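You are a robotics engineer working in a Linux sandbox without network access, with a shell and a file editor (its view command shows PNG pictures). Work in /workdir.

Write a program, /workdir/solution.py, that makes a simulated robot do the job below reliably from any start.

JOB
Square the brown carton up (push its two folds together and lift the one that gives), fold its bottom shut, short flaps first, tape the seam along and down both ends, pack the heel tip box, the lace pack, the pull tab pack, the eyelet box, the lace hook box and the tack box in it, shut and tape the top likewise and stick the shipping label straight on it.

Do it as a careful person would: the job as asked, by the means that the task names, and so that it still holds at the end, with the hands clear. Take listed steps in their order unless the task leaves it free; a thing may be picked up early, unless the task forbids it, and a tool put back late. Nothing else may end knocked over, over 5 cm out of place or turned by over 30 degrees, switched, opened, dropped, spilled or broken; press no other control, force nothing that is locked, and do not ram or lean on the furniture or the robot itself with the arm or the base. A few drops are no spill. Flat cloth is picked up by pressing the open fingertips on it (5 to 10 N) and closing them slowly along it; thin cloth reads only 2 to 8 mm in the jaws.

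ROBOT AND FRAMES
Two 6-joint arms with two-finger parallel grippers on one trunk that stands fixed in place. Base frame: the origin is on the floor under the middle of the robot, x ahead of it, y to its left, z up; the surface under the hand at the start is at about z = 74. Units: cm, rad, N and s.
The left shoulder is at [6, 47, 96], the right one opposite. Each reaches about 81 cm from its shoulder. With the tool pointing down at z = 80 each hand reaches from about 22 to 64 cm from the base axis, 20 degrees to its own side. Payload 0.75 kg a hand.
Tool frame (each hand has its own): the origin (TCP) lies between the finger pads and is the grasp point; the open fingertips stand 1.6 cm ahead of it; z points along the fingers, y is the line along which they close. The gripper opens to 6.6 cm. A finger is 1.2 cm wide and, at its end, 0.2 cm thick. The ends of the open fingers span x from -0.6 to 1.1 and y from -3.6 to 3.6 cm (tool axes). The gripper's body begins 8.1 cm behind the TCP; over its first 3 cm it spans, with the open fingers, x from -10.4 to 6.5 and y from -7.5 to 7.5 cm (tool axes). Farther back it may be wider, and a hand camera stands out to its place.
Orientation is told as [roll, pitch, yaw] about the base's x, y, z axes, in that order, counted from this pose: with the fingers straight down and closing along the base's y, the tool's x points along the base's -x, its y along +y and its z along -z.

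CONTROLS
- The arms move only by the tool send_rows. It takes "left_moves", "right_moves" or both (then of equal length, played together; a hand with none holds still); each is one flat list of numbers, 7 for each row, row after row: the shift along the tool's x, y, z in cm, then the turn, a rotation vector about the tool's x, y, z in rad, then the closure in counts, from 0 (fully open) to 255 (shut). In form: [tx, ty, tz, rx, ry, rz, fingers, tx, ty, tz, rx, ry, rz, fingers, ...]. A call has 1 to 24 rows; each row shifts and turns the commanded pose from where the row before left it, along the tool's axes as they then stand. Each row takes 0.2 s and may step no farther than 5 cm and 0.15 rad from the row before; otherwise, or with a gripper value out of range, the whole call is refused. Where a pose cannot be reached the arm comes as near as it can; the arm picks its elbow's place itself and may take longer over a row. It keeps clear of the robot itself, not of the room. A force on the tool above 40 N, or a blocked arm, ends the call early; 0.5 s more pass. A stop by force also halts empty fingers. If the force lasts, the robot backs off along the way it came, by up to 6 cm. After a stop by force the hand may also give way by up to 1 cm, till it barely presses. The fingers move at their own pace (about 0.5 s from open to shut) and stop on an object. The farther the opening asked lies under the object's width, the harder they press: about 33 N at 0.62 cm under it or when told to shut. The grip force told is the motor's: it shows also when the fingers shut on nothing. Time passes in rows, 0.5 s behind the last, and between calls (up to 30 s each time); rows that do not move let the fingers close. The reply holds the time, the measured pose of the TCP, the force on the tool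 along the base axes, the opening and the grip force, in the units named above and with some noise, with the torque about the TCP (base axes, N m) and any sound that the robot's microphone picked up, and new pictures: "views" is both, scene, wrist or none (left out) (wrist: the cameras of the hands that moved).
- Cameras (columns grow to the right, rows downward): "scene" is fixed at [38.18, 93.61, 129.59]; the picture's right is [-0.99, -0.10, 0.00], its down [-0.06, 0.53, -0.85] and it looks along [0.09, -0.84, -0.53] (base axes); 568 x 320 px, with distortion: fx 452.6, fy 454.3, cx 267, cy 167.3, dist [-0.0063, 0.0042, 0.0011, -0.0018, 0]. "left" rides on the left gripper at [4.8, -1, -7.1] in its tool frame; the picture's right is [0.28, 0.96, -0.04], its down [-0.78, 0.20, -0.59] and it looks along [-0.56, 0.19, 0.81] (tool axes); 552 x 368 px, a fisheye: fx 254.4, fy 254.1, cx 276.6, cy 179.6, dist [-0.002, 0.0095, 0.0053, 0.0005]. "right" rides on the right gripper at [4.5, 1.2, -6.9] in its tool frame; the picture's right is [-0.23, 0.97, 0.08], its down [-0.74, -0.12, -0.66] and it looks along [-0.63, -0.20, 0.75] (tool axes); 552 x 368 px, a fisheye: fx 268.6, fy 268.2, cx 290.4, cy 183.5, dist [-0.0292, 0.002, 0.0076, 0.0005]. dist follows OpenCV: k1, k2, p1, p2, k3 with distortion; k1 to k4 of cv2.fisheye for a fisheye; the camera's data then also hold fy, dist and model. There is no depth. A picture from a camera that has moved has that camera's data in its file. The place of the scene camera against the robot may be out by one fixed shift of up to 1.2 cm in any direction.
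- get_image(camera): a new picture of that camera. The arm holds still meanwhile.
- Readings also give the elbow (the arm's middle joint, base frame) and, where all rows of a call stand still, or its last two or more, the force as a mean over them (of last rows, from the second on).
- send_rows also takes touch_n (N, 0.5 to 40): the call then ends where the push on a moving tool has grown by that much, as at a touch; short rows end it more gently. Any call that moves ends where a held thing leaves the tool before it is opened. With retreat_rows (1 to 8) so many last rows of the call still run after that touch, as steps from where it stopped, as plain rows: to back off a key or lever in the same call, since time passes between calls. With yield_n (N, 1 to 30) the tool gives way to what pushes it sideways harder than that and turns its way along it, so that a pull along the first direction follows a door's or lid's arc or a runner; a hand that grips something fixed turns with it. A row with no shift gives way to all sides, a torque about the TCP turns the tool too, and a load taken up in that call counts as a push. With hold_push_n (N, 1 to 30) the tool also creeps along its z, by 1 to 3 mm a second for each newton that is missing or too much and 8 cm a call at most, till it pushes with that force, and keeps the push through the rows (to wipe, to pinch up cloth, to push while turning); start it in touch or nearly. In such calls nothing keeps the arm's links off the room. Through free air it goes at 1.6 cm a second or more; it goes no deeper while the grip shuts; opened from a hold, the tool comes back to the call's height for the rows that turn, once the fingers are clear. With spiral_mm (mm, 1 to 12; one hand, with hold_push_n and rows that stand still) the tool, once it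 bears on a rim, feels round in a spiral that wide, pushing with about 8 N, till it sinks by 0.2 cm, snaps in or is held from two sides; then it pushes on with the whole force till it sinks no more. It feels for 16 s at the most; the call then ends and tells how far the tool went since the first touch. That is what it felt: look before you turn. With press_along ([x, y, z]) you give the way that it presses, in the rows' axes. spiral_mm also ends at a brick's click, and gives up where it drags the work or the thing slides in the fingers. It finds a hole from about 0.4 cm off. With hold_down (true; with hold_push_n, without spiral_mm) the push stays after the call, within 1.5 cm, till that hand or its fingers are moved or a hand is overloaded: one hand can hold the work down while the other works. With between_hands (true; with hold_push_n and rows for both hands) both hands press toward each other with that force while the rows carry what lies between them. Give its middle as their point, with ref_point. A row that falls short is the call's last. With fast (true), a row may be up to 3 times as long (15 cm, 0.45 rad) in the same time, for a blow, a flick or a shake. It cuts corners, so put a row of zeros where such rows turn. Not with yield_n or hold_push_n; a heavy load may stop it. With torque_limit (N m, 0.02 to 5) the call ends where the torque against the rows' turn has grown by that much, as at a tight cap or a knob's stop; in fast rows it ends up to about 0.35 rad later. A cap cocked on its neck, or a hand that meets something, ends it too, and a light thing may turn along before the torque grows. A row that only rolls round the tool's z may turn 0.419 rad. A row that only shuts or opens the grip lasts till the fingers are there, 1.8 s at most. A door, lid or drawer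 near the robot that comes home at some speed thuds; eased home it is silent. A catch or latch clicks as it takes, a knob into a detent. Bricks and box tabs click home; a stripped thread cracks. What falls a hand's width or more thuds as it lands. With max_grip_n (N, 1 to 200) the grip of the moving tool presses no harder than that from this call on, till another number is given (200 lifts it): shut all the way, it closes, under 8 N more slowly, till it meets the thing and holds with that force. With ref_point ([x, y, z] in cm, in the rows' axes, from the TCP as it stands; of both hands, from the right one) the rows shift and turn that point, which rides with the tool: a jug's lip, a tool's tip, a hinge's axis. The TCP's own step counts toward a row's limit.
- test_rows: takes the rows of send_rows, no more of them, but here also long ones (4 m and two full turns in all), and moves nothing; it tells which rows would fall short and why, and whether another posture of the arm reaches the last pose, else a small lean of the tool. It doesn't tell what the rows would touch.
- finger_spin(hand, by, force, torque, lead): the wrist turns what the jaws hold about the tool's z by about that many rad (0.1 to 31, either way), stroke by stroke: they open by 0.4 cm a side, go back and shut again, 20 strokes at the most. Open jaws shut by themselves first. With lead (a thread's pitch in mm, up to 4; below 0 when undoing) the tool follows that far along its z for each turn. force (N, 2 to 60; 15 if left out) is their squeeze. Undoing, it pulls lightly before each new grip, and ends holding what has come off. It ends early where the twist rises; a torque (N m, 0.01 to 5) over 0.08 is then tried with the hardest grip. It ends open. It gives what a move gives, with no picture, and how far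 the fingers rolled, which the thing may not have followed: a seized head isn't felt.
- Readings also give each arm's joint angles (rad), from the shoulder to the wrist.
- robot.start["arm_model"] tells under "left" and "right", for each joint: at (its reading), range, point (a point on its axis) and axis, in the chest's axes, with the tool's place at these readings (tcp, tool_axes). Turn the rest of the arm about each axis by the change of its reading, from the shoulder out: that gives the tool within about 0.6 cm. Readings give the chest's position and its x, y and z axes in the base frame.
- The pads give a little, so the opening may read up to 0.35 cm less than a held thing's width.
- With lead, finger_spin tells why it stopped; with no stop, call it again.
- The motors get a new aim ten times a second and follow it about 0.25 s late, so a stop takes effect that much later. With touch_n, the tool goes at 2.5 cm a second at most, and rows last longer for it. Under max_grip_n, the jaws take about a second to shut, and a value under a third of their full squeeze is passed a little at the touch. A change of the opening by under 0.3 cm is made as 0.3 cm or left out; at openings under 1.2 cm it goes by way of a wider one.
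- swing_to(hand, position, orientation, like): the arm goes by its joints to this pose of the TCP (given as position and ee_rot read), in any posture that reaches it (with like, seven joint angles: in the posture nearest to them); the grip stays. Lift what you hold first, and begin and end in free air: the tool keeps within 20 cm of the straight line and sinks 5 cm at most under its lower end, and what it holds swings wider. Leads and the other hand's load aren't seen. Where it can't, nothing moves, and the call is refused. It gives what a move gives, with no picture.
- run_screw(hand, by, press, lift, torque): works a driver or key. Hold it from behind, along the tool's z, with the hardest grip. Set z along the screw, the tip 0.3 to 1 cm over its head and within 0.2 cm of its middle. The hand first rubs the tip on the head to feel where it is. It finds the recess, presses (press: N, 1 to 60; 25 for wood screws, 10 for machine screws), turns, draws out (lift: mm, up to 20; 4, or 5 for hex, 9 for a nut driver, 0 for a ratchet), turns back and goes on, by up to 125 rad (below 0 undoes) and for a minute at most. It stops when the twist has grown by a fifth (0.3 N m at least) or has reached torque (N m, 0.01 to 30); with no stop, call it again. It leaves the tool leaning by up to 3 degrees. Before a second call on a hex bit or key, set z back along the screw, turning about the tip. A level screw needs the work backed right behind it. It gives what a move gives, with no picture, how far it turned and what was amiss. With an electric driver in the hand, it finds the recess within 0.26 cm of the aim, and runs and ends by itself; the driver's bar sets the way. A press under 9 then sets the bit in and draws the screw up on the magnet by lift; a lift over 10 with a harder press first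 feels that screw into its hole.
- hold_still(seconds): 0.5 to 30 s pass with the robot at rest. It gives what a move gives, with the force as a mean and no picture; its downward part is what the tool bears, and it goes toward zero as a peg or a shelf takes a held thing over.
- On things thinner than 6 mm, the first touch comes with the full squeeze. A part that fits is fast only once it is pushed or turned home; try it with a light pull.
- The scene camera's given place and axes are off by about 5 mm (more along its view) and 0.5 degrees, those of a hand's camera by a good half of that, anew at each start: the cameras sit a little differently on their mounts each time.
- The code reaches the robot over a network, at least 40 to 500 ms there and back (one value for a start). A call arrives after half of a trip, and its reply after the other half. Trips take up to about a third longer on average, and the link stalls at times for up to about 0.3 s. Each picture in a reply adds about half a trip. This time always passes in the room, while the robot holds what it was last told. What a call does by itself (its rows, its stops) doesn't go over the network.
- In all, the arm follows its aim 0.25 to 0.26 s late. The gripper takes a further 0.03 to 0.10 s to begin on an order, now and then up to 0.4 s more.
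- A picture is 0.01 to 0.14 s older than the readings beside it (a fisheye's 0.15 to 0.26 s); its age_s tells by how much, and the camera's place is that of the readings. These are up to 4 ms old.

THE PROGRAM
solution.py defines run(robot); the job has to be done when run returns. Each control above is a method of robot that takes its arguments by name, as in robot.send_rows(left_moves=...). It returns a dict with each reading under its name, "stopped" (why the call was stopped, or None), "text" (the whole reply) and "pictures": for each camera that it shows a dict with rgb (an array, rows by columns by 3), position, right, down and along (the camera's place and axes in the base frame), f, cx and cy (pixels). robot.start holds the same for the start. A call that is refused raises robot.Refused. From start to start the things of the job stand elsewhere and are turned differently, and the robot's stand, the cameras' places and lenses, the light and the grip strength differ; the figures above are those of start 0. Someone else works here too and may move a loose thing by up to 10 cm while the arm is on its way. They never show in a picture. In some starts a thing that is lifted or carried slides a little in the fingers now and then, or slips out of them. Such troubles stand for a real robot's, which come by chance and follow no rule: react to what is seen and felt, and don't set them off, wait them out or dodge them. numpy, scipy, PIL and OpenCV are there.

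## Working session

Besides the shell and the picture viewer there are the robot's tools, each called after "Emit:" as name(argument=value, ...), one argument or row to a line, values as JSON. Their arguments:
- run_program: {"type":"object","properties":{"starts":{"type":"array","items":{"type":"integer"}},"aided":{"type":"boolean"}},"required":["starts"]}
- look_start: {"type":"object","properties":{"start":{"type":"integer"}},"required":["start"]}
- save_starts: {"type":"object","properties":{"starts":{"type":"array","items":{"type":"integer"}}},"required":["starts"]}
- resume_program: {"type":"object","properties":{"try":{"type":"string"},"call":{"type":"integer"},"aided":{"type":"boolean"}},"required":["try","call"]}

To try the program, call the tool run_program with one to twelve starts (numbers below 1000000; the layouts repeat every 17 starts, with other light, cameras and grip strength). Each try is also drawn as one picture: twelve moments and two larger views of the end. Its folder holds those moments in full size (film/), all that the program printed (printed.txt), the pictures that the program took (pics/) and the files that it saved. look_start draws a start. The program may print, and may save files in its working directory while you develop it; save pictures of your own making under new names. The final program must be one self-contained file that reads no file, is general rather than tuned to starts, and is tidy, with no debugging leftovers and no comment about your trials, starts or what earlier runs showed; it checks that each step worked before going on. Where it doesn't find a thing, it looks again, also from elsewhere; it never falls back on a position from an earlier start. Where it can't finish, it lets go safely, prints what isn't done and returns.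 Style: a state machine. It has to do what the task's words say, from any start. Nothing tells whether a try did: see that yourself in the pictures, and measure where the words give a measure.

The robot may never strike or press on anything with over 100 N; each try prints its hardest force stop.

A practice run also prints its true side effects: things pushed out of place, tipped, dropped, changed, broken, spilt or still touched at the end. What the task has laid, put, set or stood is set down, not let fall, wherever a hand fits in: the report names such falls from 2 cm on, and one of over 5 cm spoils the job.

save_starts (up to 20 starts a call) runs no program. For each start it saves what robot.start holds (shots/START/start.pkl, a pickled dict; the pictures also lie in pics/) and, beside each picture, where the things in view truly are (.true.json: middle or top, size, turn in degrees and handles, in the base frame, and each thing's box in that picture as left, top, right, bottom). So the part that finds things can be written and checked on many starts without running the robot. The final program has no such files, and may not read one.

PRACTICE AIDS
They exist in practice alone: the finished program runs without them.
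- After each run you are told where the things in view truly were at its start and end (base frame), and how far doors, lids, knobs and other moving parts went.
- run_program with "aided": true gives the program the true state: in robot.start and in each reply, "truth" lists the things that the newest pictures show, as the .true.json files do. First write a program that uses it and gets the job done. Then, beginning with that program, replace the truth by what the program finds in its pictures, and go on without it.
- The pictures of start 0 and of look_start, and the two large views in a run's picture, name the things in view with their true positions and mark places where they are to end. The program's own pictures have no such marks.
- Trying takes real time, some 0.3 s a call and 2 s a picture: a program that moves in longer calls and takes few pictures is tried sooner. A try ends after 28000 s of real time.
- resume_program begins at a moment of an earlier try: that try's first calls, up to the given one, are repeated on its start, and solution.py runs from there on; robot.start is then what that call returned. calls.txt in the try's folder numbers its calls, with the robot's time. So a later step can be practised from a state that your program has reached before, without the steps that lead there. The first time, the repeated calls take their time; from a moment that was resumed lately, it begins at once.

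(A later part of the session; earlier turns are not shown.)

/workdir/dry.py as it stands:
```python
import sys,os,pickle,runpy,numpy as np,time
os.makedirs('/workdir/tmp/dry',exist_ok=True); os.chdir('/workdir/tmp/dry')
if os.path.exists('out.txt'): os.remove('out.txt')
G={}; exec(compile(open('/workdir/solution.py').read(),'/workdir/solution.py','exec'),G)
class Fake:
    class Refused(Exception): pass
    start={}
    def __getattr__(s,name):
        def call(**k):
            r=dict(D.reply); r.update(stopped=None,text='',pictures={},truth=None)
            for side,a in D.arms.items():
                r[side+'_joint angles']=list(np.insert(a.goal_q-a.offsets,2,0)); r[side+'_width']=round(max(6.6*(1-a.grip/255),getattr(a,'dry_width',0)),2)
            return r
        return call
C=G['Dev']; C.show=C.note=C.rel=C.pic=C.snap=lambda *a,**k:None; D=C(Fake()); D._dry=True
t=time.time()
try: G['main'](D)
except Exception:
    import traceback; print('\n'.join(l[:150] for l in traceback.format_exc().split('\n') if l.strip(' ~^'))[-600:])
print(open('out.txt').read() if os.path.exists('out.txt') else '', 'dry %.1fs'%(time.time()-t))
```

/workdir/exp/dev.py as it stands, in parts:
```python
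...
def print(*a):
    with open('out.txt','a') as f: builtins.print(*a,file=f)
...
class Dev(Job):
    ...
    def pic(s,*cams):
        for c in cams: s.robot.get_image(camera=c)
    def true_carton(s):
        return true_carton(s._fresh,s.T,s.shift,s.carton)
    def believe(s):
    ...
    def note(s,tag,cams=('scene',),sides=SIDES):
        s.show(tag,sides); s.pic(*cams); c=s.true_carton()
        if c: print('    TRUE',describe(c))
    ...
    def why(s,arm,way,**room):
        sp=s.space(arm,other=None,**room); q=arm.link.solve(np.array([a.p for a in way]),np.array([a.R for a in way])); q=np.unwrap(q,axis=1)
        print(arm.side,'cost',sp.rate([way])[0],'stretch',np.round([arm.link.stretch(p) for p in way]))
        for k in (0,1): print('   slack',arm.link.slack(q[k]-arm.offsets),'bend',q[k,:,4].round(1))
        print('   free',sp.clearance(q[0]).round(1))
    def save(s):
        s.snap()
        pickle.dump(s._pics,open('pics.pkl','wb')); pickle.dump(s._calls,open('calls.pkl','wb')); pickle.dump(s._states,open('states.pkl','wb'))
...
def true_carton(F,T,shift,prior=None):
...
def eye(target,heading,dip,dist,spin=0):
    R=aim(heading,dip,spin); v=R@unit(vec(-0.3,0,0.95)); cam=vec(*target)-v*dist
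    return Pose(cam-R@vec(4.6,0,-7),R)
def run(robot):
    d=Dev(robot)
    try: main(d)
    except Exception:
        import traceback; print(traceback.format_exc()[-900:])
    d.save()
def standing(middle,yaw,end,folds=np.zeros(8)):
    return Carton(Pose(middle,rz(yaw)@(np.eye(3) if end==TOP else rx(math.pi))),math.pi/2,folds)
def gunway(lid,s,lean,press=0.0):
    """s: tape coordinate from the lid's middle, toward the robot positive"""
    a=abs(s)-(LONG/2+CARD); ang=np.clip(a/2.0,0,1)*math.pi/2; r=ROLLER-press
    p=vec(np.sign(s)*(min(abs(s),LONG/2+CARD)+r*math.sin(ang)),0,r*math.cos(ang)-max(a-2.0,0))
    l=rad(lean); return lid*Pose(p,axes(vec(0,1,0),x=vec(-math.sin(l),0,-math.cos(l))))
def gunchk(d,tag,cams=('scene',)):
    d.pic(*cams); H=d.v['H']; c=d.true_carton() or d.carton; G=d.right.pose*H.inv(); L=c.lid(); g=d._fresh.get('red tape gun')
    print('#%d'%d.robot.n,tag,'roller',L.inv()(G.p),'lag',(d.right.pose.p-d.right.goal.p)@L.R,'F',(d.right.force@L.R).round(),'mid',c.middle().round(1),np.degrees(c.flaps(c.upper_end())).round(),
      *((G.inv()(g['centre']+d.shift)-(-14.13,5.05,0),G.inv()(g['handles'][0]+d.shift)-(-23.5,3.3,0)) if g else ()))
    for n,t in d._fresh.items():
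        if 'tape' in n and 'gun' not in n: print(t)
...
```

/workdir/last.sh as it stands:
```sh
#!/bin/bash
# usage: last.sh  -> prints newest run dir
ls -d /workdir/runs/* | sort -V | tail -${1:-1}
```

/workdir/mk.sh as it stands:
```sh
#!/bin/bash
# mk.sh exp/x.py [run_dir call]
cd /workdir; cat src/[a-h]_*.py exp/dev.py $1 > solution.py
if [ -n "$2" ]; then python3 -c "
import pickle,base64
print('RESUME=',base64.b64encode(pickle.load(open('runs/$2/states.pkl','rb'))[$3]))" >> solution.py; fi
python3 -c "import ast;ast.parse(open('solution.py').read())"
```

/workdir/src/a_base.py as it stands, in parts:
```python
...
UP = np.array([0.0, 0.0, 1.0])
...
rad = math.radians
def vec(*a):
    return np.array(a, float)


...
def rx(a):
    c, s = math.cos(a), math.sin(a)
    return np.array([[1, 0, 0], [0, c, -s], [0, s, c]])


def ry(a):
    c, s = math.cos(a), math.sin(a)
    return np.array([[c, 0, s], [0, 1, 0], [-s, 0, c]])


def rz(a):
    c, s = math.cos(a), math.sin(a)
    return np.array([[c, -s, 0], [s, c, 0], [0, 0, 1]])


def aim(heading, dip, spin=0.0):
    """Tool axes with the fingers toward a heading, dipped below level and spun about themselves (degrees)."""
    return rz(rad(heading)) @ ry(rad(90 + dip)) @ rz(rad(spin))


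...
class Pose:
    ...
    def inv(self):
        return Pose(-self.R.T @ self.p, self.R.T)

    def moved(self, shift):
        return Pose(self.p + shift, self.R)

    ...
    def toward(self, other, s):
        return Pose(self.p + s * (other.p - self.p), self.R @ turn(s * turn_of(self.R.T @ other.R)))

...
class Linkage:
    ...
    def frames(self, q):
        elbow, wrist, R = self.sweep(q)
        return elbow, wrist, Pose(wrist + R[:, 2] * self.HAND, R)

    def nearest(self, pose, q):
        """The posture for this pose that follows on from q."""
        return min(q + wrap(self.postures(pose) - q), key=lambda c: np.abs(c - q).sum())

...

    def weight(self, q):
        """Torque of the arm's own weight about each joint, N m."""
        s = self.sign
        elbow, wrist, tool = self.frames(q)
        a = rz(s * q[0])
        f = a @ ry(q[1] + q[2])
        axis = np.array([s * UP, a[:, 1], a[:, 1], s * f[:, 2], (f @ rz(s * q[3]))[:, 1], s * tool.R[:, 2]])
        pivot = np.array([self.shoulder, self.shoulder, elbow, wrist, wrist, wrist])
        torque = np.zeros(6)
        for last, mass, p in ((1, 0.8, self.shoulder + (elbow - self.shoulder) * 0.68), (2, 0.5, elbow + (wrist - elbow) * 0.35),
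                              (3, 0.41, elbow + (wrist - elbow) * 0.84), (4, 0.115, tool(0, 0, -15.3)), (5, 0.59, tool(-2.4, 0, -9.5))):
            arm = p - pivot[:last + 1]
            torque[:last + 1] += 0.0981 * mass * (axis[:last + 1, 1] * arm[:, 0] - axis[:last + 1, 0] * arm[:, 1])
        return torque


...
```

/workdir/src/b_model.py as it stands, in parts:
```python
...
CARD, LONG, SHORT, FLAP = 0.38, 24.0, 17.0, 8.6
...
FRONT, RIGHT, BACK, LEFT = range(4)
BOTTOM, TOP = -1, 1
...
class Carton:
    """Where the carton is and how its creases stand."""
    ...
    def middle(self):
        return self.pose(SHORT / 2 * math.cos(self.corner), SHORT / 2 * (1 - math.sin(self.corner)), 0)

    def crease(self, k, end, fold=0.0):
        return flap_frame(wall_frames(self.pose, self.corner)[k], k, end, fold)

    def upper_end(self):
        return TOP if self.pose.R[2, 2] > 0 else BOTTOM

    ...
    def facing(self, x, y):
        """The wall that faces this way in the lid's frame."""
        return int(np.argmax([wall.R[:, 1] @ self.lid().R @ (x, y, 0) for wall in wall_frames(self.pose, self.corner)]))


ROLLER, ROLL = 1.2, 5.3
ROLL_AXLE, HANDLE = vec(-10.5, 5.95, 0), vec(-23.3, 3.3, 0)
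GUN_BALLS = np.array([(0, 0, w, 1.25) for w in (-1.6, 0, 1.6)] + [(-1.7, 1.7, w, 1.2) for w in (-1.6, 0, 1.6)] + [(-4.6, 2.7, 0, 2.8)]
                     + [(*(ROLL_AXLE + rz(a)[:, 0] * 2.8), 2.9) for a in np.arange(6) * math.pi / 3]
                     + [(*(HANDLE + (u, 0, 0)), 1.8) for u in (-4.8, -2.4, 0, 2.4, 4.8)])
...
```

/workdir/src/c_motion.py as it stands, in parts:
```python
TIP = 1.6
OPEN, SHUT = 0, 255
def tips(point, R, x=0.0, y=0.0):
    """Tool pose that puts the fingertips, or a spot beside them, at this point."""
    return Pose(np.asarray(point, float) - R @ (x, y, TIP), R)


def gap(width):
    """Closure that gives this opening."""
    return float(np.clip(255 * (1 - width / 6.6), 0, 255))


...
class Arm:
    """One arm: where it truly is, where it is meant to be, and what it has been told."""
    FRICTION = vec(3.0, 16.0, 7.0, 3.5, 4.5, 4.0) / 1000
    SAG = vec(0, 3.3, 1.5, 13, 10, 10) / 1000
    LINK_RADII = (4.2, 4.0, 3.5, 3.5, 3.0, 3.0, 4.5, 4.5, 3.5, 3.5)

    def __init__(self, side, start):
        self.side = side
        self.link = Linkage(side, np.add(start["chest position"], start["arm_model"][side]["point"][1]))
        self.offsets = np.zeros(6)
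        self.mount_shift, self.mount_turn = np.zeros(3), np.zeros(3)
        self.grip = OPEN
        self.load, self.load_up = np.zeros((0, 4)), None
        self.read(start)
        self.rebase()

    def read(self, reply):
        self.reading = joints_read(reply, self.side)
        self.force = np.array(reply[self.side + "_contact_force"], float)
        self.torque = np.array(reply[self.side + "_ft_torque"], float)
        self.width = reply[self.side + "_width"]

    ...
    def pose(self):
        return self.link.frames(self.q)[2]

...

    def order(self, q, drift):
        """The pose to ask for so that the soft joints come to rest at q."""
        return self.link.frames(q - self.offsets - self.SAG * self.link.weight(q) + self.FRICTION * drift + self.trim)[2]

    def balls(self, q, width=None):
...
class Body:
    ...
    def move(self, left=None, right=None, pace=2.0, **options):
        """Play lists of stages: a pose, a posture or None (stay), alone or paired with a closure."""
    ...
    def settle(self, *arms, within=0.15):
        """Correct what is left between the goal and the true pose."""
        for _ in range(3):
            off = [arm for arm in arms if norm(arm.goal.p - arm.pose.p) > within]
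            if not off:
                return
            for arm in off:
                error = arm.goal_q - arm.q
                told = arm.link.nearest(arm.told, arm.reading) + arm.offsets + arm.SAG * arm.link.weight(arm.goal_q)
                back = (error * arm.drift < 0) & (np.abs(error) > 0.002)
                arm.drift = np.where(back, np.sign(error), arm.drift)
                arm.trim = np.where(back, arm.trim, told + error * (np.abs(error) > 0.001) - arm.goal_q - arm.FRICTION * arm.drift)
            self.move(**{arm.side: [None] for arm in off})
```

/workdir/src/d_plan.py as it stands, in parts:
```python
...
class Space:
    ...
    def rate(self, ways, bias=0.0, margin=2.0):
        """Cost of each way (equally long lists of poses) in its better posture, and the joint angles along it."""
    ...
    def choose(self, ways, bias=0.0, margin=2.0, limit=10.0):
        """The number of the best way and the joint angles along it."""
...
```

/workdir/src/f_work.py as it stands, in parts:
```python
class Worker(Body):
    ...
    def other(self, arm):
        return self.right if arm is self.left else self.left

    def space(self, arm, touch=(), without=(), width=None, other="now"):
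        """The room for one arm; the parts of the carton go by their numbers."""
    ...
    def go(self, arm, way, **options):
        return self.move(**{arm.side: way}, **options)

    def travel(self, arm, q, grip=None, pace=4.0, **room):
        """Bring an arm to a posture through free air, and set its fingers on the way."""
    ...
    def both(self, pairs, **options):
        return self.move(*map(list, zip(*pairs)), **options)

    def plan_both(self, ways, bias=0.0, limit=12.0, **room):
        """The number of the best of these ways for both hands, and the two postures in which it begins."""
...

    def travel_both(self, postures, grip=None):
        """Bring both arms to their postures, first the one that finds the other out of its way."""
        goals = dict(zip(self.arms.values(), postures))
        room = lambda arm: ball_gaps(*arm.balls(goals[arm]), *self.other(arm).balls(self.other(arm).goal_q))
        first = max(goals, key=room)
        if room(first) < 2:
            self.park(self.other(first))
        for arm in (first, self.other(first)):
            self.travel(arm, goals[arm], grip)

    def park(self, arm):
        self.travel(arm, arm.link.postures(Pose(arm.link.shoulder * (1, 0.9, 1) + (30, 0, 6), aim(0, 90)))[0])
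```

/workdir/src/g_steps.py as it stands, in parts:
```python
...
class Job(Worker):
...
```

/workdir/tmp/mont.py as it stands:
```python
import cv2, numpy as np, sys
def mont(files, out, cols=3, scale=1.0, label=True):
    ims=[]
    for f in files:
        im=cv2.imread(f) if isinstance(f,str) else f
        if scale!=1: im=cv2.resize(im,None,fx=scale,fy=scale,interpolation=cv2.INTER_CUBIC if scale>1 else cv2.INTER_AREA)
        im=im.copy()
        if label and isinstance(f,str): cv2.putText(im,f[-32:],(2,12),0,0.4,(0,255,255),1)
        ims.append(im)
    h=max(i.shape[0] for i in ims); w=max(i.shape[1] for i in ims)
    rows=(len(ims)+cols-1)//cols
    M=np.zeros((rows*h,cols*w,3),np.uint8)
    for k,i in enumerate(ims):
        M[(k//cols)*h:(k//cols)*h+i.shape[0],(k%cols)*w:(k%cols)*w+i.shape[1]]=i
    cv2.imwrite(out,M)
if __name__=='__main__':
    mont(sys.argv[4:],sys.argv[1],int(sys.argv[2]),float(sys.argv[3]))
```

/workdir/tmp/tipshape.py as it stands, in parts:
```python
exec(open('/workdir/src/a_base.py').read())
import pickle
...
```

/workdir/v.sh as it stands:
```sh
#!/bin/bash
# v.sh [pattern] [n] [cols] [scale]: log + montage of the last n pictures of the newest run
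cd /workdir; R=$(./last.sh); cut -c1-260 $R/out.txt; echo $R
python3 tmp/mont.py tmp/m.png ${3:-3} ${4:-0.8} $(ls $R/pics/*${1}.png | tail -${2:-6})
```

```bash
cd /workdir; python3 - <<'E'
s=open('src/a_base.py').read()
s=s.replace('''    def weight(self, q):
        """Torque of the arm's own weight about each joint, N m."""''','''    def weight(self, q, carried=(0, (0, 0, 0))):
        """Torque of the arm's own weight, and of a mass at a place in the hand, about each joint, N m."""''')
s=s.replace("(5, 0.59, tool(-2.4, 0, -9.5))):","(5, 0.59, tool(-2.4, 0, -9.5)),\n                              (5, carried[0], tool(carried[1]))):")
open('src/a_base.py','w').write(s)
s=open('src/c_motion.py').read()
s=s.replace('''    FRICTION = vec(3.0, 16.0, 7.0, 3.5, 4.5, 4.0) / 1000
    SAG = vec(0, 3.3, 1.5, 13, 10, 10) / 1000
''','''    FRICTION = vec(2.7, 10.0, 4.5, 3.2, 5.0, 3.8) / 1000
    BINDING = vec(0, 1.5, 0.7, 0, 0, 0) / 1000
    SAG = vec(0, 3.25, 1.7, 13, 8, 8) / 1000
''')
s=s.replace("self.load, self.load_up = np.zeros((0, 4)), None","self.carry()")
s=s.replace('''    def read(self, reply):''','''    def carry(self, balls=np.zeros((0, 4)), mass=(0, (0, 0, 0)), up=None):
        """Note what the hand holds: its shape, its mass and middle, and the side of it that has to stay up."""
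        self.load, self.mass, self.load_up = balls, mass, up

    def read(self, reply):''')
s=s.replace('''    def order(self, q, drift):
        """The pose to ask for so that the soft joints come to rest at q."""
        return self.link.frames(q - self.offsets - self.SAG * self.link.weight(q) + self.FRICTION * drift + self.trim)[2]
''','''    def lead(self, q, drift):
        """How far the soft joints have to be asked beyond q to come to rest there."""
        weight = self.link.weight(q, self.mass)
        return (self.FRICTION + self.BINDING * np.abs(weight)) * drift - self.SAG * weight

    def order(self, q, drift):
        return self.link.frames(q - self.offsets + self.lead(q, drift) + self.trim)[2]
''')
s=s.replace("arm.link.nearest(arm.told, arm.reading) + arm.offsets + arm.SAG * arm.link.weight(arm.goal_q)","arm.link.nearest(arm.told, arm.reading) + arm.offsets")
s=s.replace("- arm.goal_q - arm.FRICTION * arm.drift)","- arm.goal_q - arm.lead(arm.goal_q, arm.drift))")
open('src/c_motion.py','w').write(s)
s=open('exp/dev.py').read()
a=s.index("def standing"); b=s.index("def gunway"); s=s[:a]+s[b:]
s=s.replace("    def save(s):","""    def see_carton(s):
        s.note('see',sides=[]); s.believe()
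    def see_gun_in_hand(s):
        s.pic('right'); g=s._fresh.get('red tape gun')
        if not g: return
        T=s.right.pose.inv(); a=T(g['centre']+s.shift); b=T(g['handles'][0]+s.shift); G=s.grasp.inv(); A,B=vec(-14.13,5.05,0),vec(-23.5,3.3,0)
        e=(a-b)@G.R; R=G.R@ry(-math.atan2(e[2],e[0])); G=Pose((a+b)/2-R@(A+B)/2,R); s.hold_gun(G.inv())
        print('   grasp',s.grasp(0,0,TIP),'dip %.1f'%math.degrees(math.asin(-s.grasp.R[2,2])))
    def save(s):""")
s=s.replace("H=d.v['H']; c=d.true_carton()","H=d.grasp; c=d.true_carton()")
open('exp/dev.py','w').write(s)
s=open('src/b_model.py').read()
s=s.replace('''ROLLER, ROLL =''','''def standing(middle, yaw, end, folds=np.zeros(8)):
    """The square carton with one end up; yaw tells the way to its right wall."""
    return Carton(Pose(middle, rz(yaw) @ (np.eye(3) if end == TOP else rx(math.pi))), math.pi / 2, folds)


ROLLER, ROLL =''')
open('src/b_model.py','w').write(s)
E
cat >> src/g_steps.py <<'E'

    def pinch(self, carton, k, along, tilt, spin, above=0.0):
        """A hand from above round an upright flap."""
        return carton.crease(k, carton.upper_end()) * tips((along, 0, FLAP - 3.3 + above), ry(math.pi + rad(tilt)) @ rz(rad(spin)))

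    def shift(self, middle, yaw):
        """Slide the carton to another place by one of its long flaps."""
        start = self.carton
        end = standing((*middle, start.middle()[2]), yaw, start.upper_end(), start.folds)
        stages = [(Carton(start.pose.toward(end.pose, s), start.corner), above)
                  for s, above in ((0, 6), (0, 0), (0.25, 0), (0.5, 0), (0.75, 0), (1, 0), (1, 6))]
        holds = [(k, along, tilt, spin) for k in (FRONT, BACK) for along in (-8, -4, 0, 4, 8) for tilt in range(-45, 46, 15) for spin in (0, 180)]
        ways = [[self.pinch(carton, *hold, above) for carton, above in stages] for hold in holds]
        bias = np.array([(tilt / 60) ** 2 for _, _, tilt, _ in holds])
        rated = {arm: self.space(arm, without=["carton"], width=4, other=None).rate(ways, bias) for arm in self.arms.values()}
        arm = min(rated, key=lambda arm: rated[arm][0].min())
        best = rated[arm][0].argmin()
        print("shift", arm.side, holds[best], rated[arm][0][best]); assert rated[arm][0][best] < 8
        self.park(self.other(arm))
        self.travel(arm, rated[arm][1][best][0], gap(4))
        way = ways[best]
        assert self.go(arm, [way[1], (None, SHUT), None, None] + way[2:-1] + [None, (None, gap(4)), None, way[-1]], pace=1.2)
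        self.carton = end

    def on_flap(self, k, fold, dip, spin, off=0.0, reach=6.0):
        """The open fingertips on the outer face of an upper flap."""
        end = self.carton.upper_end()
        out = self.carton.crease(k, end).R[:, 1]
        return tips(self.carton.crease(k, end, rad(fold))(0, CARD / 2 + off, reach),
                    aim(math.degrees(math.atan2(-out[1], -out[0])), dip, spin), 0.25)

    def upper_flaps(self):
        return list(range(4, 8) if self.carton.upper_end() == BOTTOM else range(8, 12))

    def crease_long(self):
        flaps = self.carton.facing(0, -1), self.carton.facing(0, 1)
        stages = ((0, 4), (0, 1), (20, 0), (40, 0), (60, 0), (80, 0), (95, 0), (103, 0), (80, 0), (55, 1), (40, 4))
        ways = [[tuple(self.on_flap(k, fold, np.interp(fold, (0, 90), (25, dip)), spin, off) for k, dip, spin in zip(flaps, dips, spins))
                 for fold, off in stages] for dips in ((60, 60), (45, 60), (35, 60), (45, 45), (25, 60)) for spins in ((180, 180), (0, 180), (180, 0))]
        best, postures = self.plan_both(ways, touch=["carton"], without=self.upper_flaps(), width=6.6)
        print("crease", best, self.cost)
        self.travel_both(postures, OPEN)
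        assert self.both(ways[best][1:-3], pace=1.0)
        self.robot.hold_still(seconds=8)
        assert self.both(ways[best][-3:])
        self.carton.flaps(self.carton.upper_end())[list(flaps)] = rad(53)

    def hold_gun(self, grasp):
        self.grasp = grasp
        gun = grasp.inv()
        self.right.carry(np.c_[gun(GUN_BALLS[:, :3]), GUN_BALLS[:, 3]], (0.5, gun(-11, 4.5, -0.3)), gun.R[:, 2])

    def take_gun(self):
        arm = self.right
        dips = (50, 56, 62, 68, 74)
        grasps = [tips((-17.3, HANDLE[1], -1.9), aim(0, dip, 180)) for dip in dips]
        ways = [[(self.gun * grasp).moved(UP * above) for above in (7, 0, 14)] for grasp in grasps]
        best, q = self.space(arm, ["gun", "table"], width=5).choose(ways, [dip / 20 - 2.5 for dip in dips])
        print("gun dip", dips[best])
        self.travel(arm, q[0], gap(5))
        assert self.go(arm, [ways[best][1], None, (None, SHUT), None, None], pace=1.2)
        del self.things["gun"]
        self.hold_gun(tips((-18.3, HANDLE[1], -1.9), aim(0, 42, 180)))
        assert self.go(arm, ways[best][2], pace=0.8)

    def hold_seam(self, along=7):
        lid = self.carton.lid()
        ways = [[lid * tips((along, 0, above), aim(180, dip, spin), 0.25) for above in (9, 4, -1.6)] for dip in (60, 50, 40) for spin in (0, 180)]
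        best, q = self.space(self.left, ["carton"], self.upper_flaps(), 6.6).choose(ways)
        print("hold", best)
        self.travel(self.left, q[0], OPEN)
        assert self.move(ways[best][1:], pace=1.0)
        self.carton.flaps(self.carton.upper_end())[:] = math.pi / 2
E
cat > exp/x.py <<'E'
def main(d):
    d.believe(); R=d.right; c=d.carton
    for dip in (35,42,52):
      H=tips((-18.3,3.3,-1.9),aim(0,dip,180)); d.hold_gun(H)
      for l0 in (0,-15):
        print('dip',dip,'lean0',l0)
        for x in (38,42,46,50):
          row=''
          for y in (-18,-14,-10,-6,-2,2):
            ok=''
            for h in range(120,181,10):
                d.carton=standing(vec(x,y,87.8),rad(h),BOTTOM,[1.57]*4+[0]*4); lid=d.carton.lid()
                W=[gunway(lid,*a)*H for a in((-19,l0,-2),(-19,l0,0),(-14,l0/2,0),(-12,0,0),(0,0,0),(8,5,0),(12,25,0),(14,50,0),(19,52,0),(19,30,0))]
                cr=d.space(R,['carton'],['gun'],2.2,None).rate([W])[0][0]
                cl=d.space(d.left,['carton'],['gun'],6.6,None).rate([[lid*tips((7,0,a),aim(180,dp,s),.25) for a in(8,0)] for dp in(60,50,40) for s in(0,180)])[0].min()
                ok+='#' if cr<2 and cl<2 else 'r' if cr<2 else '.'
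            row+=ok+' '
          print(x,row)
E
./mk.sh exp/x.py 037_start0 79; python3 dry.py
```

```text
dip 35 lean0 0
38 .###rr. ..###.. ..###.. ...#... ....... ....... 
42 .###... ..##... ..##... ....... ....... ....... 
46 .##.... ..#.... ..#.... ....... ....... ....... 
50 .#..... ....... ....... ....... ....... ....... 
dip 35 lean0 -15
38 .###... ..##... ..##... ....... ....... ....... 
42 .##.... ..#.... ..#.... ....... ....... ....... 
46 .#..... ....... ....... ....... ....... ....... 
50 ....... ....... ....... ....... ....... ....... 
dip 42 lean0 0
38 ####rr. .####r. ..###.. ...##.. ...#... ....... 
42 .###r.. .####.. ..##... ..##... ....... ....... 
46 .###... .###... ..#.... ..#.... ....... ....... 
50 .##.... .##.... ....... ....... ....... ....... 
dip 42 lean0 -15
38 ####r.. .###... ..##... ...#... ...#... ....... 
42 .###... .###... ..#.... ..#.... ....... ....... 
46 .##.... .##.... ..#.... ....... ....... ....... 
50 .#..... .#..... ....... ....... ....... ....... 
dip 52 lean0 0
38 ####rr. #####r. .#####. ..####. ...##.. ...##.. 
42 ####r.. .####.. .####.. ..###.. ..##... ...#... 
46 ####r.. .####.. .###... ..##... ....... ....... 
50 ###r... .###... .##.... ..#.... ....... ....... 
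dip 52 lean0 -15
38 ####r.. #####.. .####.. ..###.. ...#... ...#... 
42 ####... .###... .###... ..##... ..##... ....... 
46 ###.... .##.... .##.... ..#.... ....... ....... 
50 ###.... .##.... .##.... ....... ....... ....... 
 dry 2.2s
```

```bash
cd /workdir; cat > exp/t3.py <<'E'
def main(d):
    d.believe(); R=d.right
    d.shift((42,-10),rad(-35)); d.see_carton(); d.crease_long(); d.see_carton(); d.park(R); d.hold_seam(); d.take_gun()
    lid=d.carton.lid()
    W=[gunway(lid,*a)*d.grasp for a in((-19,0,-2.5),(-19,0,0),(-14,0,0),(-12,0,0),(0,0,0),(8,5,0),(12,25,0),(14,50,0),(19,52,0),(19,30,0))]
    i,q=d.space(R,['carton'],other=None).choose([W]); d.travel(R,q[0],pace=2.5); d.see_gun_in_hand(); d.see_carton(); lid=d.carton.lid()
    for a in((-19,0,-1),(-19,0,0),(-19,0,.6),(-19,0,1.2),(-17,0,1.0),(-14.4,0,1.0),(-13.4,0,.4),(-12.4,0,.4),(-11,0,1.0),(-9,0,1.2),(-6,0,1.2)):
        ok=d.move(right=gunway(lid,*a)*d.grasp,pace=0.6); gunchk(d,str(a),['scene'])
        if not ok: break
    d.pic('right','left')
E
./mk.sh exp/t3.py 037_start0 79; python3 dry.py | head -8 | cut -c1-150
```

```text
Traceback (most recent call last):
  File "/workdir/dry.py", line 17, in <module>
    try: G['main'](D)
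  File "/workdir/solution.py", line 1079, in main
    d.shift((42,-10),rad(-35)); d.see_carton(); d.crease_long(); d.see_carton(); d.park(R); d.hold_seam(); d.take_gun()
TypeError: 'numpy.ndarray' object is not callable
 dry 0.0s
```

```bash
cd /workdir; sed -i 's/def shift(self, middle/def slide(self, middle/' src/g_steps.py; sed -i 's/d.shift((42/d.slide((42/' exp/t3.py; ./mk.sh exp/t3.py 037_start0 79; python3 dry.py | head -8 | cut -c1-150
```

```text
Traceback (most recent call last):
  File "/workdir/dry.py", line 17, in <module>
    try: G['main'](D)
  File "/workdir/solution.py", line 1079, in main
    d.slide((42,-10),rad(-35)); d.see_carton(); d.crease_long(); d.see_carton(); d.park(R); d.hold_seam(); d.take_gun()
  File "/workdir/solution.py", line 895, in crease_long
    best, postures = self.plan_both(ways, touch=["carton"], without=self.upper_flaps(), width=6.6)
  File "/workdir/solution.py", line 745, in plan_both
```

```bash
cd /workdir; python3 - <<'E'
s=open('dry.py').read()
a=s.index("    import traceback"); b=s.index("print(open('out.txt')")
s=s[:a]+"    import traceback; e=sys.exc_info(); print('FAIL',repr(e[1])[:200],[(f.name,f.lineno) for f in traceback.extract_tb(e[2])][1:])\n"+s[b:]
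open('dry.py','w').write(s)
s=open('exp/dev.py').read()
s=s.replace("import traceback; print(traceback.format_exc()[-900:])","import traceback; e=sys.exc_info(); print('FAIL',repr(e[1])[:200],[(f.name,f.lineno) for f in traceback.extract_tb(e[2])][1:])")
s=s.replace("    def save(s):","""    def plan_both(s,ways,bias=0.0,limit=12.0,**room):
        try: return Job.plan_both(s,ways,bias,limit,**room)
        except Setback:
            for j,a in enumerate((s.left,s.right)):
                W=[[p[j] for p in w] for w in ways]; s.why(a,W[s.space(a,other=None,**room).rate(W)[0].argmin()],**room)
            raise
    def save(s):""")
open('exp/dev.py','w').write(s)
E
./mk.sh exp/t3.py 037_start0 79; python3 dry.py | head -12 | cut -c1-170
```

```text
FAIL Setback('the hands have no room to work') [('main', 1085), ('crease_long', 895), ('plan_both', 1028), ('plan_both', 745)]
shift right (0, -8, 0, 180) 0.06408652237196429
left cost [inf] stretch [64. 63. 64. 64. 65. 65. 65. 65. 65. 65. 65.]
   slack [-0.12 -0.12 -0.12 -0.12 -0.12 -0.12 -0.12 -0.12 -0.12 -0.12 -0.12] bend [1.7 1.7 1.7 1.7 1.7 1.7 1.7 1.7 1.7 1.7 1.7]
   slack [-0.12 -0.12 -0.12 -0.12 -0.12 -0.12 -0.12 -0.12 -0.12 -0.12 -0.12] bend [-1.7 -1.7 -1.7 -1.7 -1.7 -1.7 -1.7 -1.7 -1.7 -1.7 -1.7]
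   free [ 0.  -0.3 -0.7 -1.  -1.2 -1.3 -1.3 -1.3 -1.3 -1.1 -0.7]
right cost [1.04] stretch [23. 26. 31. 34. 37. 40. 41. 41. 40. 37. 33.]
   slack [0.55 0.64 0.82 0.85 0.48 0.31 0.26 0.27 0.31 0.53 0.75] bend [0.4 0.4 0.3 0.3 0.4 0.6 0.6 0.6 0.6 0.4 0.4]
   slack [0.55 0.64 0.82 0.74 0.36 0.19 0.14 0.15 0.19 0.41 0.62] bend [-0.4 -0.4 -0.3 -0.3 -0.4 -0.6 -0.6 -0.6 -0.6 -0.4 -0.4]
   free [6.7 6.7 6.7 6.4 5.4 4.3 3.1 2.3 4.3 6.5 6.7]
 dry 0.3s
```

```bash
cd /workdir; python3 - <<'E'
s=open('src/g_steps.py').read()
s=s.replace("def on_flap(self, k, fold, dip, spin, off=0.0, reach=6.0):","def on_flap(self, k, fold, dip, spin, off=0.0, skew=0.0, reach=6.0):")
s=s.replace("aim(math.degrees(math.atan2(-out[1], -out[0])), dip, spin), 0.25)","aim(math.degrees(math.atan2(-out[1], -out[0])) + skew, dip, spin), 0.25)")
a=s.index("        ways = [[tuple(self.on_flap"); b=s.index("        best, postures = self.plan_both(ways, touch=[\"carton\"], without=self.upper_flaps()")
s=s[:a]+'''        ways = [[(self.on_flap(flaps[0], fold, np.interp(fold, (0, 90), (15, dip)), spins[0], off, skew),
                  self.on_flap(flaps[1], fold, np.interp(fold, (0, 90), (25, 60)), spins[1], off)) for fold, off in stages]
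                for dip in (40, 55) for skew in (0, 25, 50) for spins in ((180, 180), (0, 180), (180, 0))]
'''+s[b:]
s=s.replace('''        self.travel_both(postures, OPEN)
        assert self.both(ways[best][1:-3]''','''        self.travel_both(postures, SHUT, OPEN)
        assert self.both(ways[best][1:-3]''')
open('src/g_steps.py','w').write(s)
s=open('src/f_work.py').read()
s=s.replace("def travel_both(self, postures, grip=None):","def travel_both(self, postures, *grips):").replace("self.travel(arm, goals[arm], grip)","self.travel(arm, goals[arm], grips[-1 if arm is self.right else 0])")
open('src/f_work.py','w').write(s)
E
./mk.sh exp/t3.py 037_start0 79; python3 dry.py | head -8 | cut -c1-170
```

```text
FAIL AttributeError("'Dev' object has no attribute 'gun'") [('main', 1086), ('take_gun', 913)]
shift right (0, -8, 0, 180) 0.06408652237196429
crease 15 1.6946194523075047
hold 2
 dry 0.6s
```

```bash
cd /workdir; sed -i 's/    d.believe(); R=d.right$/    d.believe(); R=d.right; d.gun=Pose((53.55,-40.11,77),rz(rad(-7))); d.things["gun"]=gun_parts(d.gun)/' exp/t3.py; ./mk.sh exp/t3.py 037_start0 79; python3 dry.py | head -6 | cut -c1-170
```

```text
shift right (0, -8, 0, 180) 0.06408652237196429
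crease 15 1.6946194523075047
hold 2
gun dip 74
#98 (-19, 0, -1) roller [-14.58   0.    -4.62] lag [0. 0. 0.] F [  7.  25. -11.] mid [ 42.  -10.   87.8] [90. 90. 90. 90.]
#99 (-19, 0, 0) roller [-13.58   0.    -4.62] lag [0. 0. 0.] F [  7.  25. -11.] mid [ 42.  -10.   87.8] [90. 90. 90. 90.]
```

Emit:
resume_program(
  try="037_start0",
  call=79,
  aided=true,
)

```text
start 0: the program ran to its end; ended at 213 s after 46 calls; force stops 0; side effects: order carton back bottom is still touched; order gun is still touched; picture: runs/043_start0/film.png
truly, at the start (base frame, cm): brown carton middle [41.6, 9.6, 74.2], turned -88.0 degrees; heel tip box middle [66.9, 41.7, 76.5], turned 143.0 degrees; brown carton inside top [37.1, 9.5, 82.9], turned -88.0 degrees; lace pack middle [59.4, 33.4, 75.9], turned 64.0 degrees; pull tab pack middle [72.6, 34.2, 75.8], turned 44.0 degrees; eyelet box middle [52.0, 36.4, 76.2], turned 74.0 degrees; lace hook box middle [63.9, 26.4, 76.2], turned 145.0 degrees; tack box middle [59.4, 44.3, 76.1], turned 78.0 degrees; shipping label middle [62.0, -42.8, 81.6], turned -89.0 degrees; brown carton back bottom flap middle [32.7, -7.7, 75.2], turned to 0.0 degrees (shut 90.0, open 0.0); brown carton front bottom flap middle [32.2, 9.3, 74.2], turned to 0.0 degrees (shut 90.0, open 0.0); brown carton left bottom flap middle [32.5, 12.8, 74.9], turned to 0.0 degrees (shut 90.0, open 0.0); brown carton back wall middle [42.1, -7.4, 75.2], turned to 178.0 degrees (shut 90.0, open 0.0); brown carton left wall middle [41.5, 13.1, 74.9], turned to 2.0 degrees (shut 90.0, open 0.0); brown carton back top flap middle [51.5, -7.1, 75.2], turned to 0.0 degrees (shut 90.0, open 0.0); brown carton front top flap middle [51.0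, 9.9, 74.2], turned to 0.0 degrees (shut 90.0, open 0.0)
truly, at the end (base frame, cm): brown carton middle [36.9, -16.6, 87.7], turned -37.0 degrees; heel tip box middle [66.9, 41.7, 76.5], turned 143.0 degrees; brown carton inside top [42.1, -9.6, 92.1], turned -37.0 degrees; lace pack middle [59.4, 33.4, 75.9], turned 64.0 degrees; pull tab pack middle [72.6, 34.2, 75.8], turned 44.0 degrees; eyelet box middle [52.0, 36.4, 76.2], turned 74.0 degrees; lace hook box middle [63.9, 26.4, 76.2], turned 145.0 degrees; tack box middle [59.4, 44.3, 76.1], turned 78.0 degrees; shipping label middle [62.0, -42.8, 81.6], turned -89.0 degrees; brown carton left bottom flap middle [35.8, -4.9, 92.4], turned to 90.0 degrees (shut 90.0, open 0.0); red tape gun middle [50.5, -16.4, 108.2], turned 176.0 degrees; brown carton front bottom flap middle [39.5, -13.1, 92.7], turned to 90.2 degrees (shut 90.0, open 0.0); brown carton back bottom flap middle [44.7, -6.1, 92.7], turned to 90.3 degrees (shut 90.0, open 0.0); brown carton left wall middle [32.3, -2.3, 87.7], turned to 89.8 degrees (shut 90.0, open 0.0); brown carton back wall middle [47.3, -2.6, 87.7], turned to 90.2 degrees (shut 90.0, open 0.0); brown carton left top flap middle [32.3, -2.3, 78.7], turned to -0.0 degrees (shut 90.0, open 0.0)
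truly, parts that move: brown carton back bottom flap turns from 90 (shut) to 0 (open) degrees: 0 at the start, 0 to 90.3 on the way, 90.3 at the end; brown carton front bottom flap turns from 90 (shut) to 0 (open) degrees: 0 at the start, -0.4 to 90.3 on the way, 90.2 at the end; brown carton left bottom flap turns from 90 (shut) to 0 (open) degrees: 0 at the start, 0 to 90 on the way, 90 at the end; brown carton back wall turns from 90 (shut) to 0 (open) degrees: 178 at the start, 89.8 to 178 on the way, 90.2 at the end; brown carton left wall turns from 90 (shut) to 0 (open) degrees: 2 at the start, 2 to 90.2 on the way, 89.8 at the end; brown carton back top flap turns from 90 (shut) to 0 (open) degrees: 0 at the start, 0 to 0 on the way, 0 at the end; brown carton front top flap turns from 90 (shut) to 0 (open) degrees: 0 at the start, 0 to 0.1 on the way, 0.1 at the end; brown carton right bottom flap turns from 90 (shut) to 0 (open) degrees: 83.9 at the start, 83.8 to 90 on the way, 90 at the end
```

```bash
cd /workdir; ./v.sh "" 15 4 0.6
```

```text
shift right (0, -8, 0, 180) 0.06408652237196429
    TRUE mid[42.1 -9.8 87.8] x[ 0.81 -0.58  0.  ] z[ 0.  0. -1.] corner 87.7 flaps[ 0 84  0 85  0  0  0  0]
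crease 15 1.9278249729811732
    TRUE mid[42.9 -9.6 87.8] x[ 0.8 -0.6  0. ] z[ 0.  0. -1.] corner 90.2 flaps[53 88 53 88  0  0  0  0]
hold 0
gun dip 74
   grasp [-17.26   3.38  -2.04] dip 40.9
    TRUE mid[42.9 -9.6 87.8] x[ 0.8 -0.6  0. ] z[ 0.  0. -1.] corner 90.0 flaps[89 90 90 90  0  0  0  0]
#103 (-19, 0, -1) roller [-14.22  -0.14  -4.78] lag [ 0.26 -0.12 -0.17] F [-14. -19.   1.] mid [42.9 -9.6 87.8] [89. 90. 90. 90.] [-0.01 -0.    0.08] [-0.04 -0.   -0.04]
#105 (-19, 0, 0) roller [-13.49   0.04  -5.02] lag [ 0.08  0.02 -0.4 ] F [-14. -20.   0.] mid [42.9 -9.6 87.8] [89. 90. 90. 90.] [-0.13  0.07 -0.03] [-0.16  0.04 -0.07]
#107 (-19, 0, 0.6) roller [-13.5    0.16  -4.93] lag [-0.36  0.13 -0.28] F [-16. -19.   1.] mid [42.9 -9.6 87.8] [89. 90. 90. 90.] [-0.1   0.03 -0.02] [-0.14  0.01  0.  ]
#109 (-19, 0, 1.2) roller [-13.47   0.17  -4.87] lag [-0.66  0.17 -0.18] F [-16. -20.   0.] mid [42.9 -9.6 87.8] [89. 90. 90. 90.] [-0.07  0.05 -0.01] [-0.04  0.02 -0.04]
#111 (-17, 0, 1.0) roller [-13.36   0.08  -3.24] lag [-0.49 -0.01 -0.57] F [  8.  16. -11.] mid [42.9 -9.6 87.8] [89. 90. 90. 90.] [-0.07  0.07  0.02] [-0.03 -0.03  0.03]
#113 (-14.4, 0, 1.0) roller [-13.43   0.3   -0.74] lag [-0.56  0.16 -0.67] F [  9.  18. -14.] mid [42.9 -9.6 87.8] [89. 90. 90. 90.] [-0.07 -0.02 -0.03] [-0.03 -0.04 -0.05]
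#115 (-13.4, 0, 0.4) roller [-13.21   0.13   0.02] lag [-0.3   0.05 -0.55] F [ 11.  17. -14.] mid [42.9 -9.6 87.8] [89. 90. 90. 90.] [-0.1   0.03  0.01] [-0.03 -0.02  0.02]
   TXT 116 heard: rip
#117 (-12.4, 0, 0.4) roller [-12.53   0.2    0.47] lag [-0.11  0.16 -0.33] F [-15. -21.   5.] mid [42.9 -9.6 87.8] [89. 90. 90. 90.] [-0.13  0.1   0.05] [-0.07  0.09  0.01]
#119 (-11, 0, 1.0) roller [-12.6    0.25   0.56] lag [-1.05  0.56  0.47] F [-16. -18.   7.] mid [42.9 -9.6 87.8] [89. 90. 90. 90.] [-0.1   0.03  0.02] [ 0.01 -0.1  -0.03]
#121 (-9, 0, 1.2) roller [-11.42   0.29   0.74] lag [-1.3   0.71  0.93] F [-17. -17.   8.] mid [42.8 -9.6 87.8] [90. 90. 90. 90.] [-0.09  0.21 -0.01] [ 0.02 -0.41  0.03]
   TXT 122 heard: snap, rip
#123 (-6, 0, 1.2) roller [-5.87 -0.34  1.27] lag [0.26 0.36 1.31] F [ -7. -14.   6.] mid [42.8 -9.6 87.8] [90. 90. 90. 90.] [ 0.16 -0.05  0.28] [ 0.23  0.19 -0.13]
/workdir/runs/043_start0
```

View /workdir/tmp/m.png

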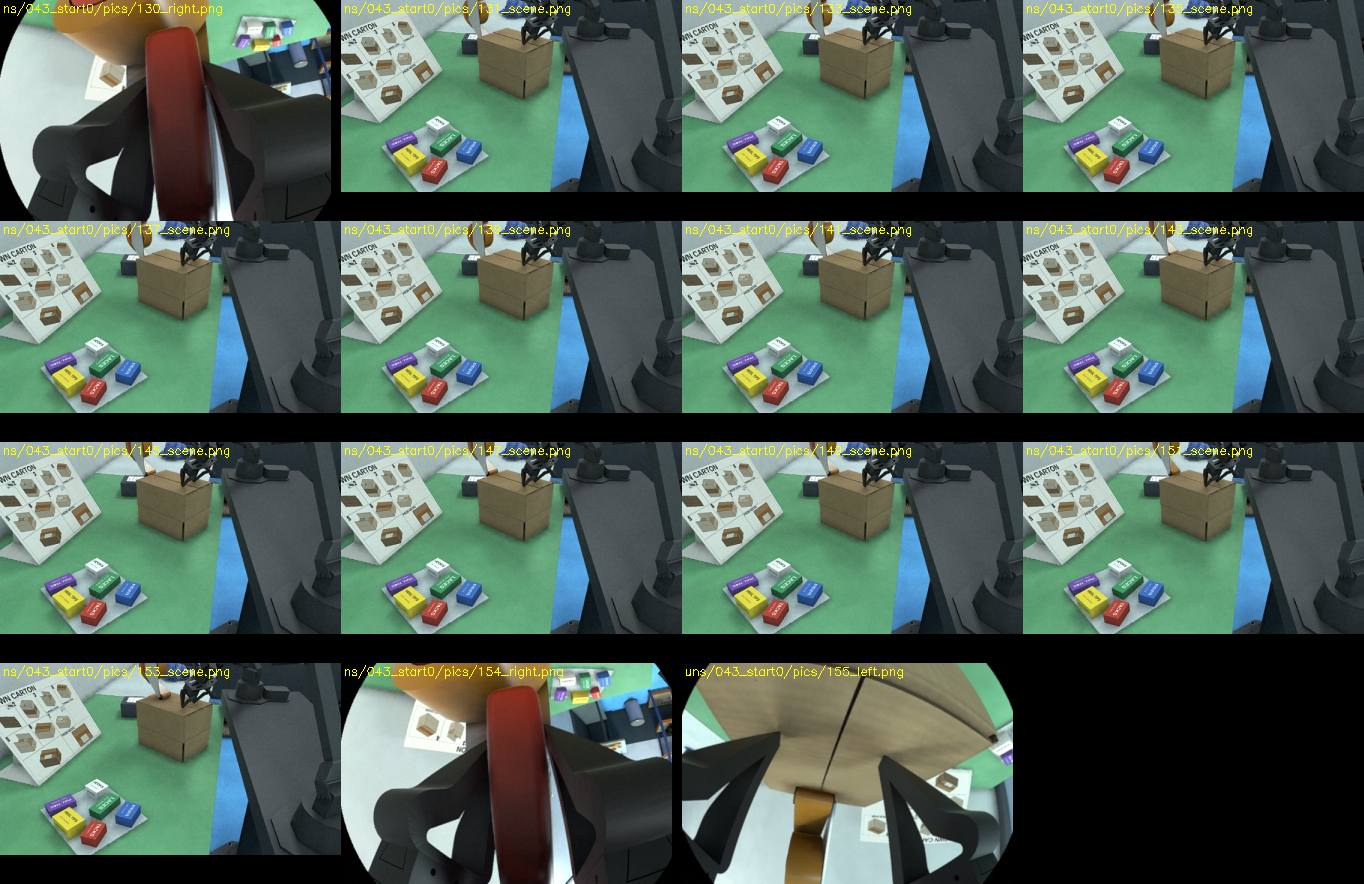

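```bash
cd /workdir; cat > exp/t4.py <<'E'
def main(d):
    R=d.right; lid=d.carton.lid()
    for a in((-3,0,1.2),(0,0,1.2),(0,0,0),(0,0,-1),(0,0,-2),(0,0,-4),(0,0,-7),(0,0,-10)):
        ok=d.move(right=gunway(lid,*a)*d.grasp,pace=0.6); gunchk(d,str(a),['scene'])
        if a[2] in(-4,-10): d.pic('left')
        if not ok: break
E
./mk.sh exp/t4.py 043_start0 125; cat > crop.sh <<'E'
#!/bin/bash
# crop.sh pattern n cols x0 y0 x1 y1 scale
cd /workdir; R=${RUN:-$(./last.sh)}; python3 - "$@" $(ls $R/pics/*$1.png | tail -$2) <<'P'
import sys,cv2,numpy as np
a=sys.argv; cols,x0,y0,x1,y1=map(int,a[3:8]); s=float(a[8]); I=[]
for f in a[9:]:
    i=cv2.resize(cv2.imread(f)[y0:y1,x0:x1],None,fx=s,fy=s,interpolation=cv2.INTER_CUBIC); cv2.putText(i,f.split('/')[-1][:3],(2,12),0,.45,(0,255,255)); I.append(i)
while len(I)%cols: I.append(I[0]*0)
cv2.imwrite('tmp/c.png',np.vstack([np.hstack(I[i:i+cols]) for i in range(0,len(I),cols)]))
P
E
chmod +x crop.sh
```

```text
(no output)
```

Emit:
resume_program(
  try="043_start0",
  call=125,
  aided=true,
)

```text
start 0: the program ran to its end; ended at 225 s after 18 calls; force stops 0; side effects: order carton back bottom is still touched; order gun is still touched; picture: runs/044_start0/film.png
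truly, at the start (base frame, cm): brown carton middle [41.6, 9.6, 74.2], turned -88.0 degrees; heel tip box middle [66.9, 41.7, 76.5], turned 143.0 degrees; brown carton inside top [37.1, 9.5, 82.9], turned -88.0 degrees; lace pack middle [59.4, 33.4, 75.9], turned 64.0 degrees; pull tab pack middle [72.6, 34.2, 75.8], turned 44.0 degrees; eyelet box middle [52.0, 36.4, 76.2], turned 74.0 degrees; lace hook box middle [63.9, 26.4, 76.2], turned 145.0 degrees; tack box middle [59.4, 44.3, 76.1], turned 78.0 degrees; shipping label middle [62.0, -42.8, 81.6], turned -89.0 degrees; brown carton back bottom flap middle [32.7, -7.7, 75.2], turned to 0.0 degrees (shut 90.0, open 0.0); brown carton front bottom flap middle [32.2, 9.3, 74.2], turned to 0.0 degrees (shut 90.0, open 0.0); brown carton left bottom flap middle [32.5, 12.8, 74.9], turned to 0.0 degrees (shut 90.0, open 0.0); brown carton back wall middle [42.1, -7.4, 75.2], turned to 178.0 degrees (shut 90.0, open 0.0); brown carton left wall middle [41.5, 13.1, 74.9], turned to 2.0 degrees (shut 90.0, open 0.0); brown carton back top flap middle [51.5, -7.1, 75.2], turned to 0.0 degrees (shut 90.0, open 0.0); brown carton front top flap middle [51.0, 9.9, 74.2], turned to 0.0 degrees (shut 90.0, open 0.0)
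truly, at the end (base frame, cm): brown carton middle [36.9, -16.6, 87.7], turned -37.0 degrees; heel tip box middle [66.9, 41.7, 76.5], turned 143.0 degrees; brown carton inside top [42.1, -9.6, 92.1], turned -37.0 degrees; lace pack middle [59.4, 33.4, 75.9], turned 64.0 degrees; pull tab pack middle [72.6, 34.2, 75.8], turned 44.0 degrees; eyelet box middle [52.0, 36.4, 76.2], turned 74.0 degrees; lace hook box middle [63.9, 26.4, 76.2], turned 145.0 degrees; tack box middle [59.4, 44.3, 76.1], turned 78.0 degrees; shipping label middle [62.0, -42.8, 81.6], turned -89.0 degrees; brown carton left bottom flap middle [35.8, -4.9, 92.4], turned to 90.0 degrees (shut 90.0, open 0.0); red tape gun middle [46.0, -12.5, 117.4], turned -167.0 degrees; brown carton front bottom flap middle [39.5, -13.1, 92.7], turned to 90.2 degrees (shut 90.0, open 0.0); brown carton back bottom flap middle [44.7, -6.1, 92.7], turned to 90.3 degrees (shut 90.0, open 0.0); brown carton left wall middle [32.3, -2.3, 87.7], turned to 89.8 degrees (shut 90.0, open 0.0); brown carton back wall middle [47.3, -2.6, 87.7], turned to 90.2 degrees (shut 90.0, open 0.0); brown carton left top flap middle [32.3, -2.3, 78.7], turned to -0.0 degrees (shut 90.0, open 0.0)
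truly, parts that move: brown carton back bottom flap turns from 90 (shut) to 0 (open) degrees: 0 at the start, 0 to 90.3 on the way, 90.3 at the end; brown carton front bottom flap turns from 90 (shut) to 0 (open) degrees: 0 at the start, -0.4 to 90.3 on the way, 90.2 at the end; brown carton left bottom flap turns from 90 (shut) to 0 (open) degrees: 0 at the start, 0 to 90 on the way, 90 at the end; brown carton back wall turns from 90 (shut) to 0 (open) degrees: 178 at the start, 89.8 to 178 on the way, 90.2 at the end; brown carton left wall turns from 90 (shut) to 0 (open) degrees: 2 at the start, 2 to 90.2 on the way, 89.8 at the end; brown carton back top flap turns from 90 (shut) to 0 (open) degrees: 0 at the start, 0 to 0 on the way, 0 at the end; brown carton front top flap turns from 90 (shut) to 0 (open) degrees: 0 at the start, 0 to 0.1 on the way, 0.1 at the end; brown carton right bottom flap turns from 90 (shut) to 0 (open) degrees: 83.9 at the start, 83.8 to 90 on the way, 90 at the end
```

```bash
cd /workdir; ./v.sh left 2 2 1 | cut -c1-140; ./crop.sh scene 12 4 215 0 315 75 3; python3 -c "
import cv2,numpy as np
a=cv2.imread('tmp/c.png');b=cv2.imread('tmp/m.png');b=cv2.resize(b,(a.shape[1],int(b.shape[0]*a.shape[1]/b.shape[1])));cv2.imwrite('tmp/c.png',np.vstack([a,b]))"
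```

```text
   TXT 126 heard: rip
#127 (-3, 0, 1.2) roller [-2.9  -0.3   1.29] lag [0.19 0.4  1.32] F [ -7. -14.   9.] mid [42.8 -9.6 87.8] [90. 90. 90. 90.] [ 0.26 -0.05  0.
   TXT 128 heard: rip
#129 (0, 0, 1.2) roller [ 0.02 -0.32  1.27] lag [0.04 0.4  1.29] F [ -6. -15.   9.] mid [42.8 -9.6 87.8] [90. 90. 90. 90.] [ 0.24 -0.1   0.2
#131 (0, 0, 0) roller [0.31 0.08 1.29] lag [0.28 0.31 0.09] F [  4.  17. -13.] mid [42.8 -9.6 87.8] [90. 90. 90. 90.] [0.26 0.01 0.19] [0.23
#133 (0, 0, -1) roller [0.32 0.13 1.58] lag [ 0.27  0.1  -0.64] F [  4.  17. -14.] mid [42.8 -9.6 87.8] [90. 90. 90. 90.] [0.24 0.02 0.21] [
#135 (0, 0, -2) roller [0.31 0.06 2.67] lag [ 0.25  0.07 -0.56] F [  5.  17. -15.] mid [42.8 -9.6 87.8] [90. 90. 90. 90.] [0.22 0.   0.25] [
#137 (0, 0, -4) roller [0.34 0.01 4.59] lag [ 0.26  0.01 -0.64] F [  5.  18. -15.] mid [42.8 -9.6 87.8] [90. 90. 90. 90.] [ 0.24 -0.04  0.22
#140 (0, 0, -7) roller [0.42 0.02 7.5 ] lag [ 0.3  -0.01 -0.73] F [  6.  19. -18.] mid [42.8 -9.6 87.8] [90. 90. 90. 90.] [ 0.15 -0.05  0.16
   TXT 141 heard: snap
#142 (0, 0, -10) roller [ 0.22 -0.19 10.53] lag [ 0.13 -0.23 -0.7 ] F [  6.  20. -23.] mid [42.8 -9.6 87.8] [90. 90. 90. 90.] [ 0.18 -0.07  
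/workdir/runs/044_start0
```

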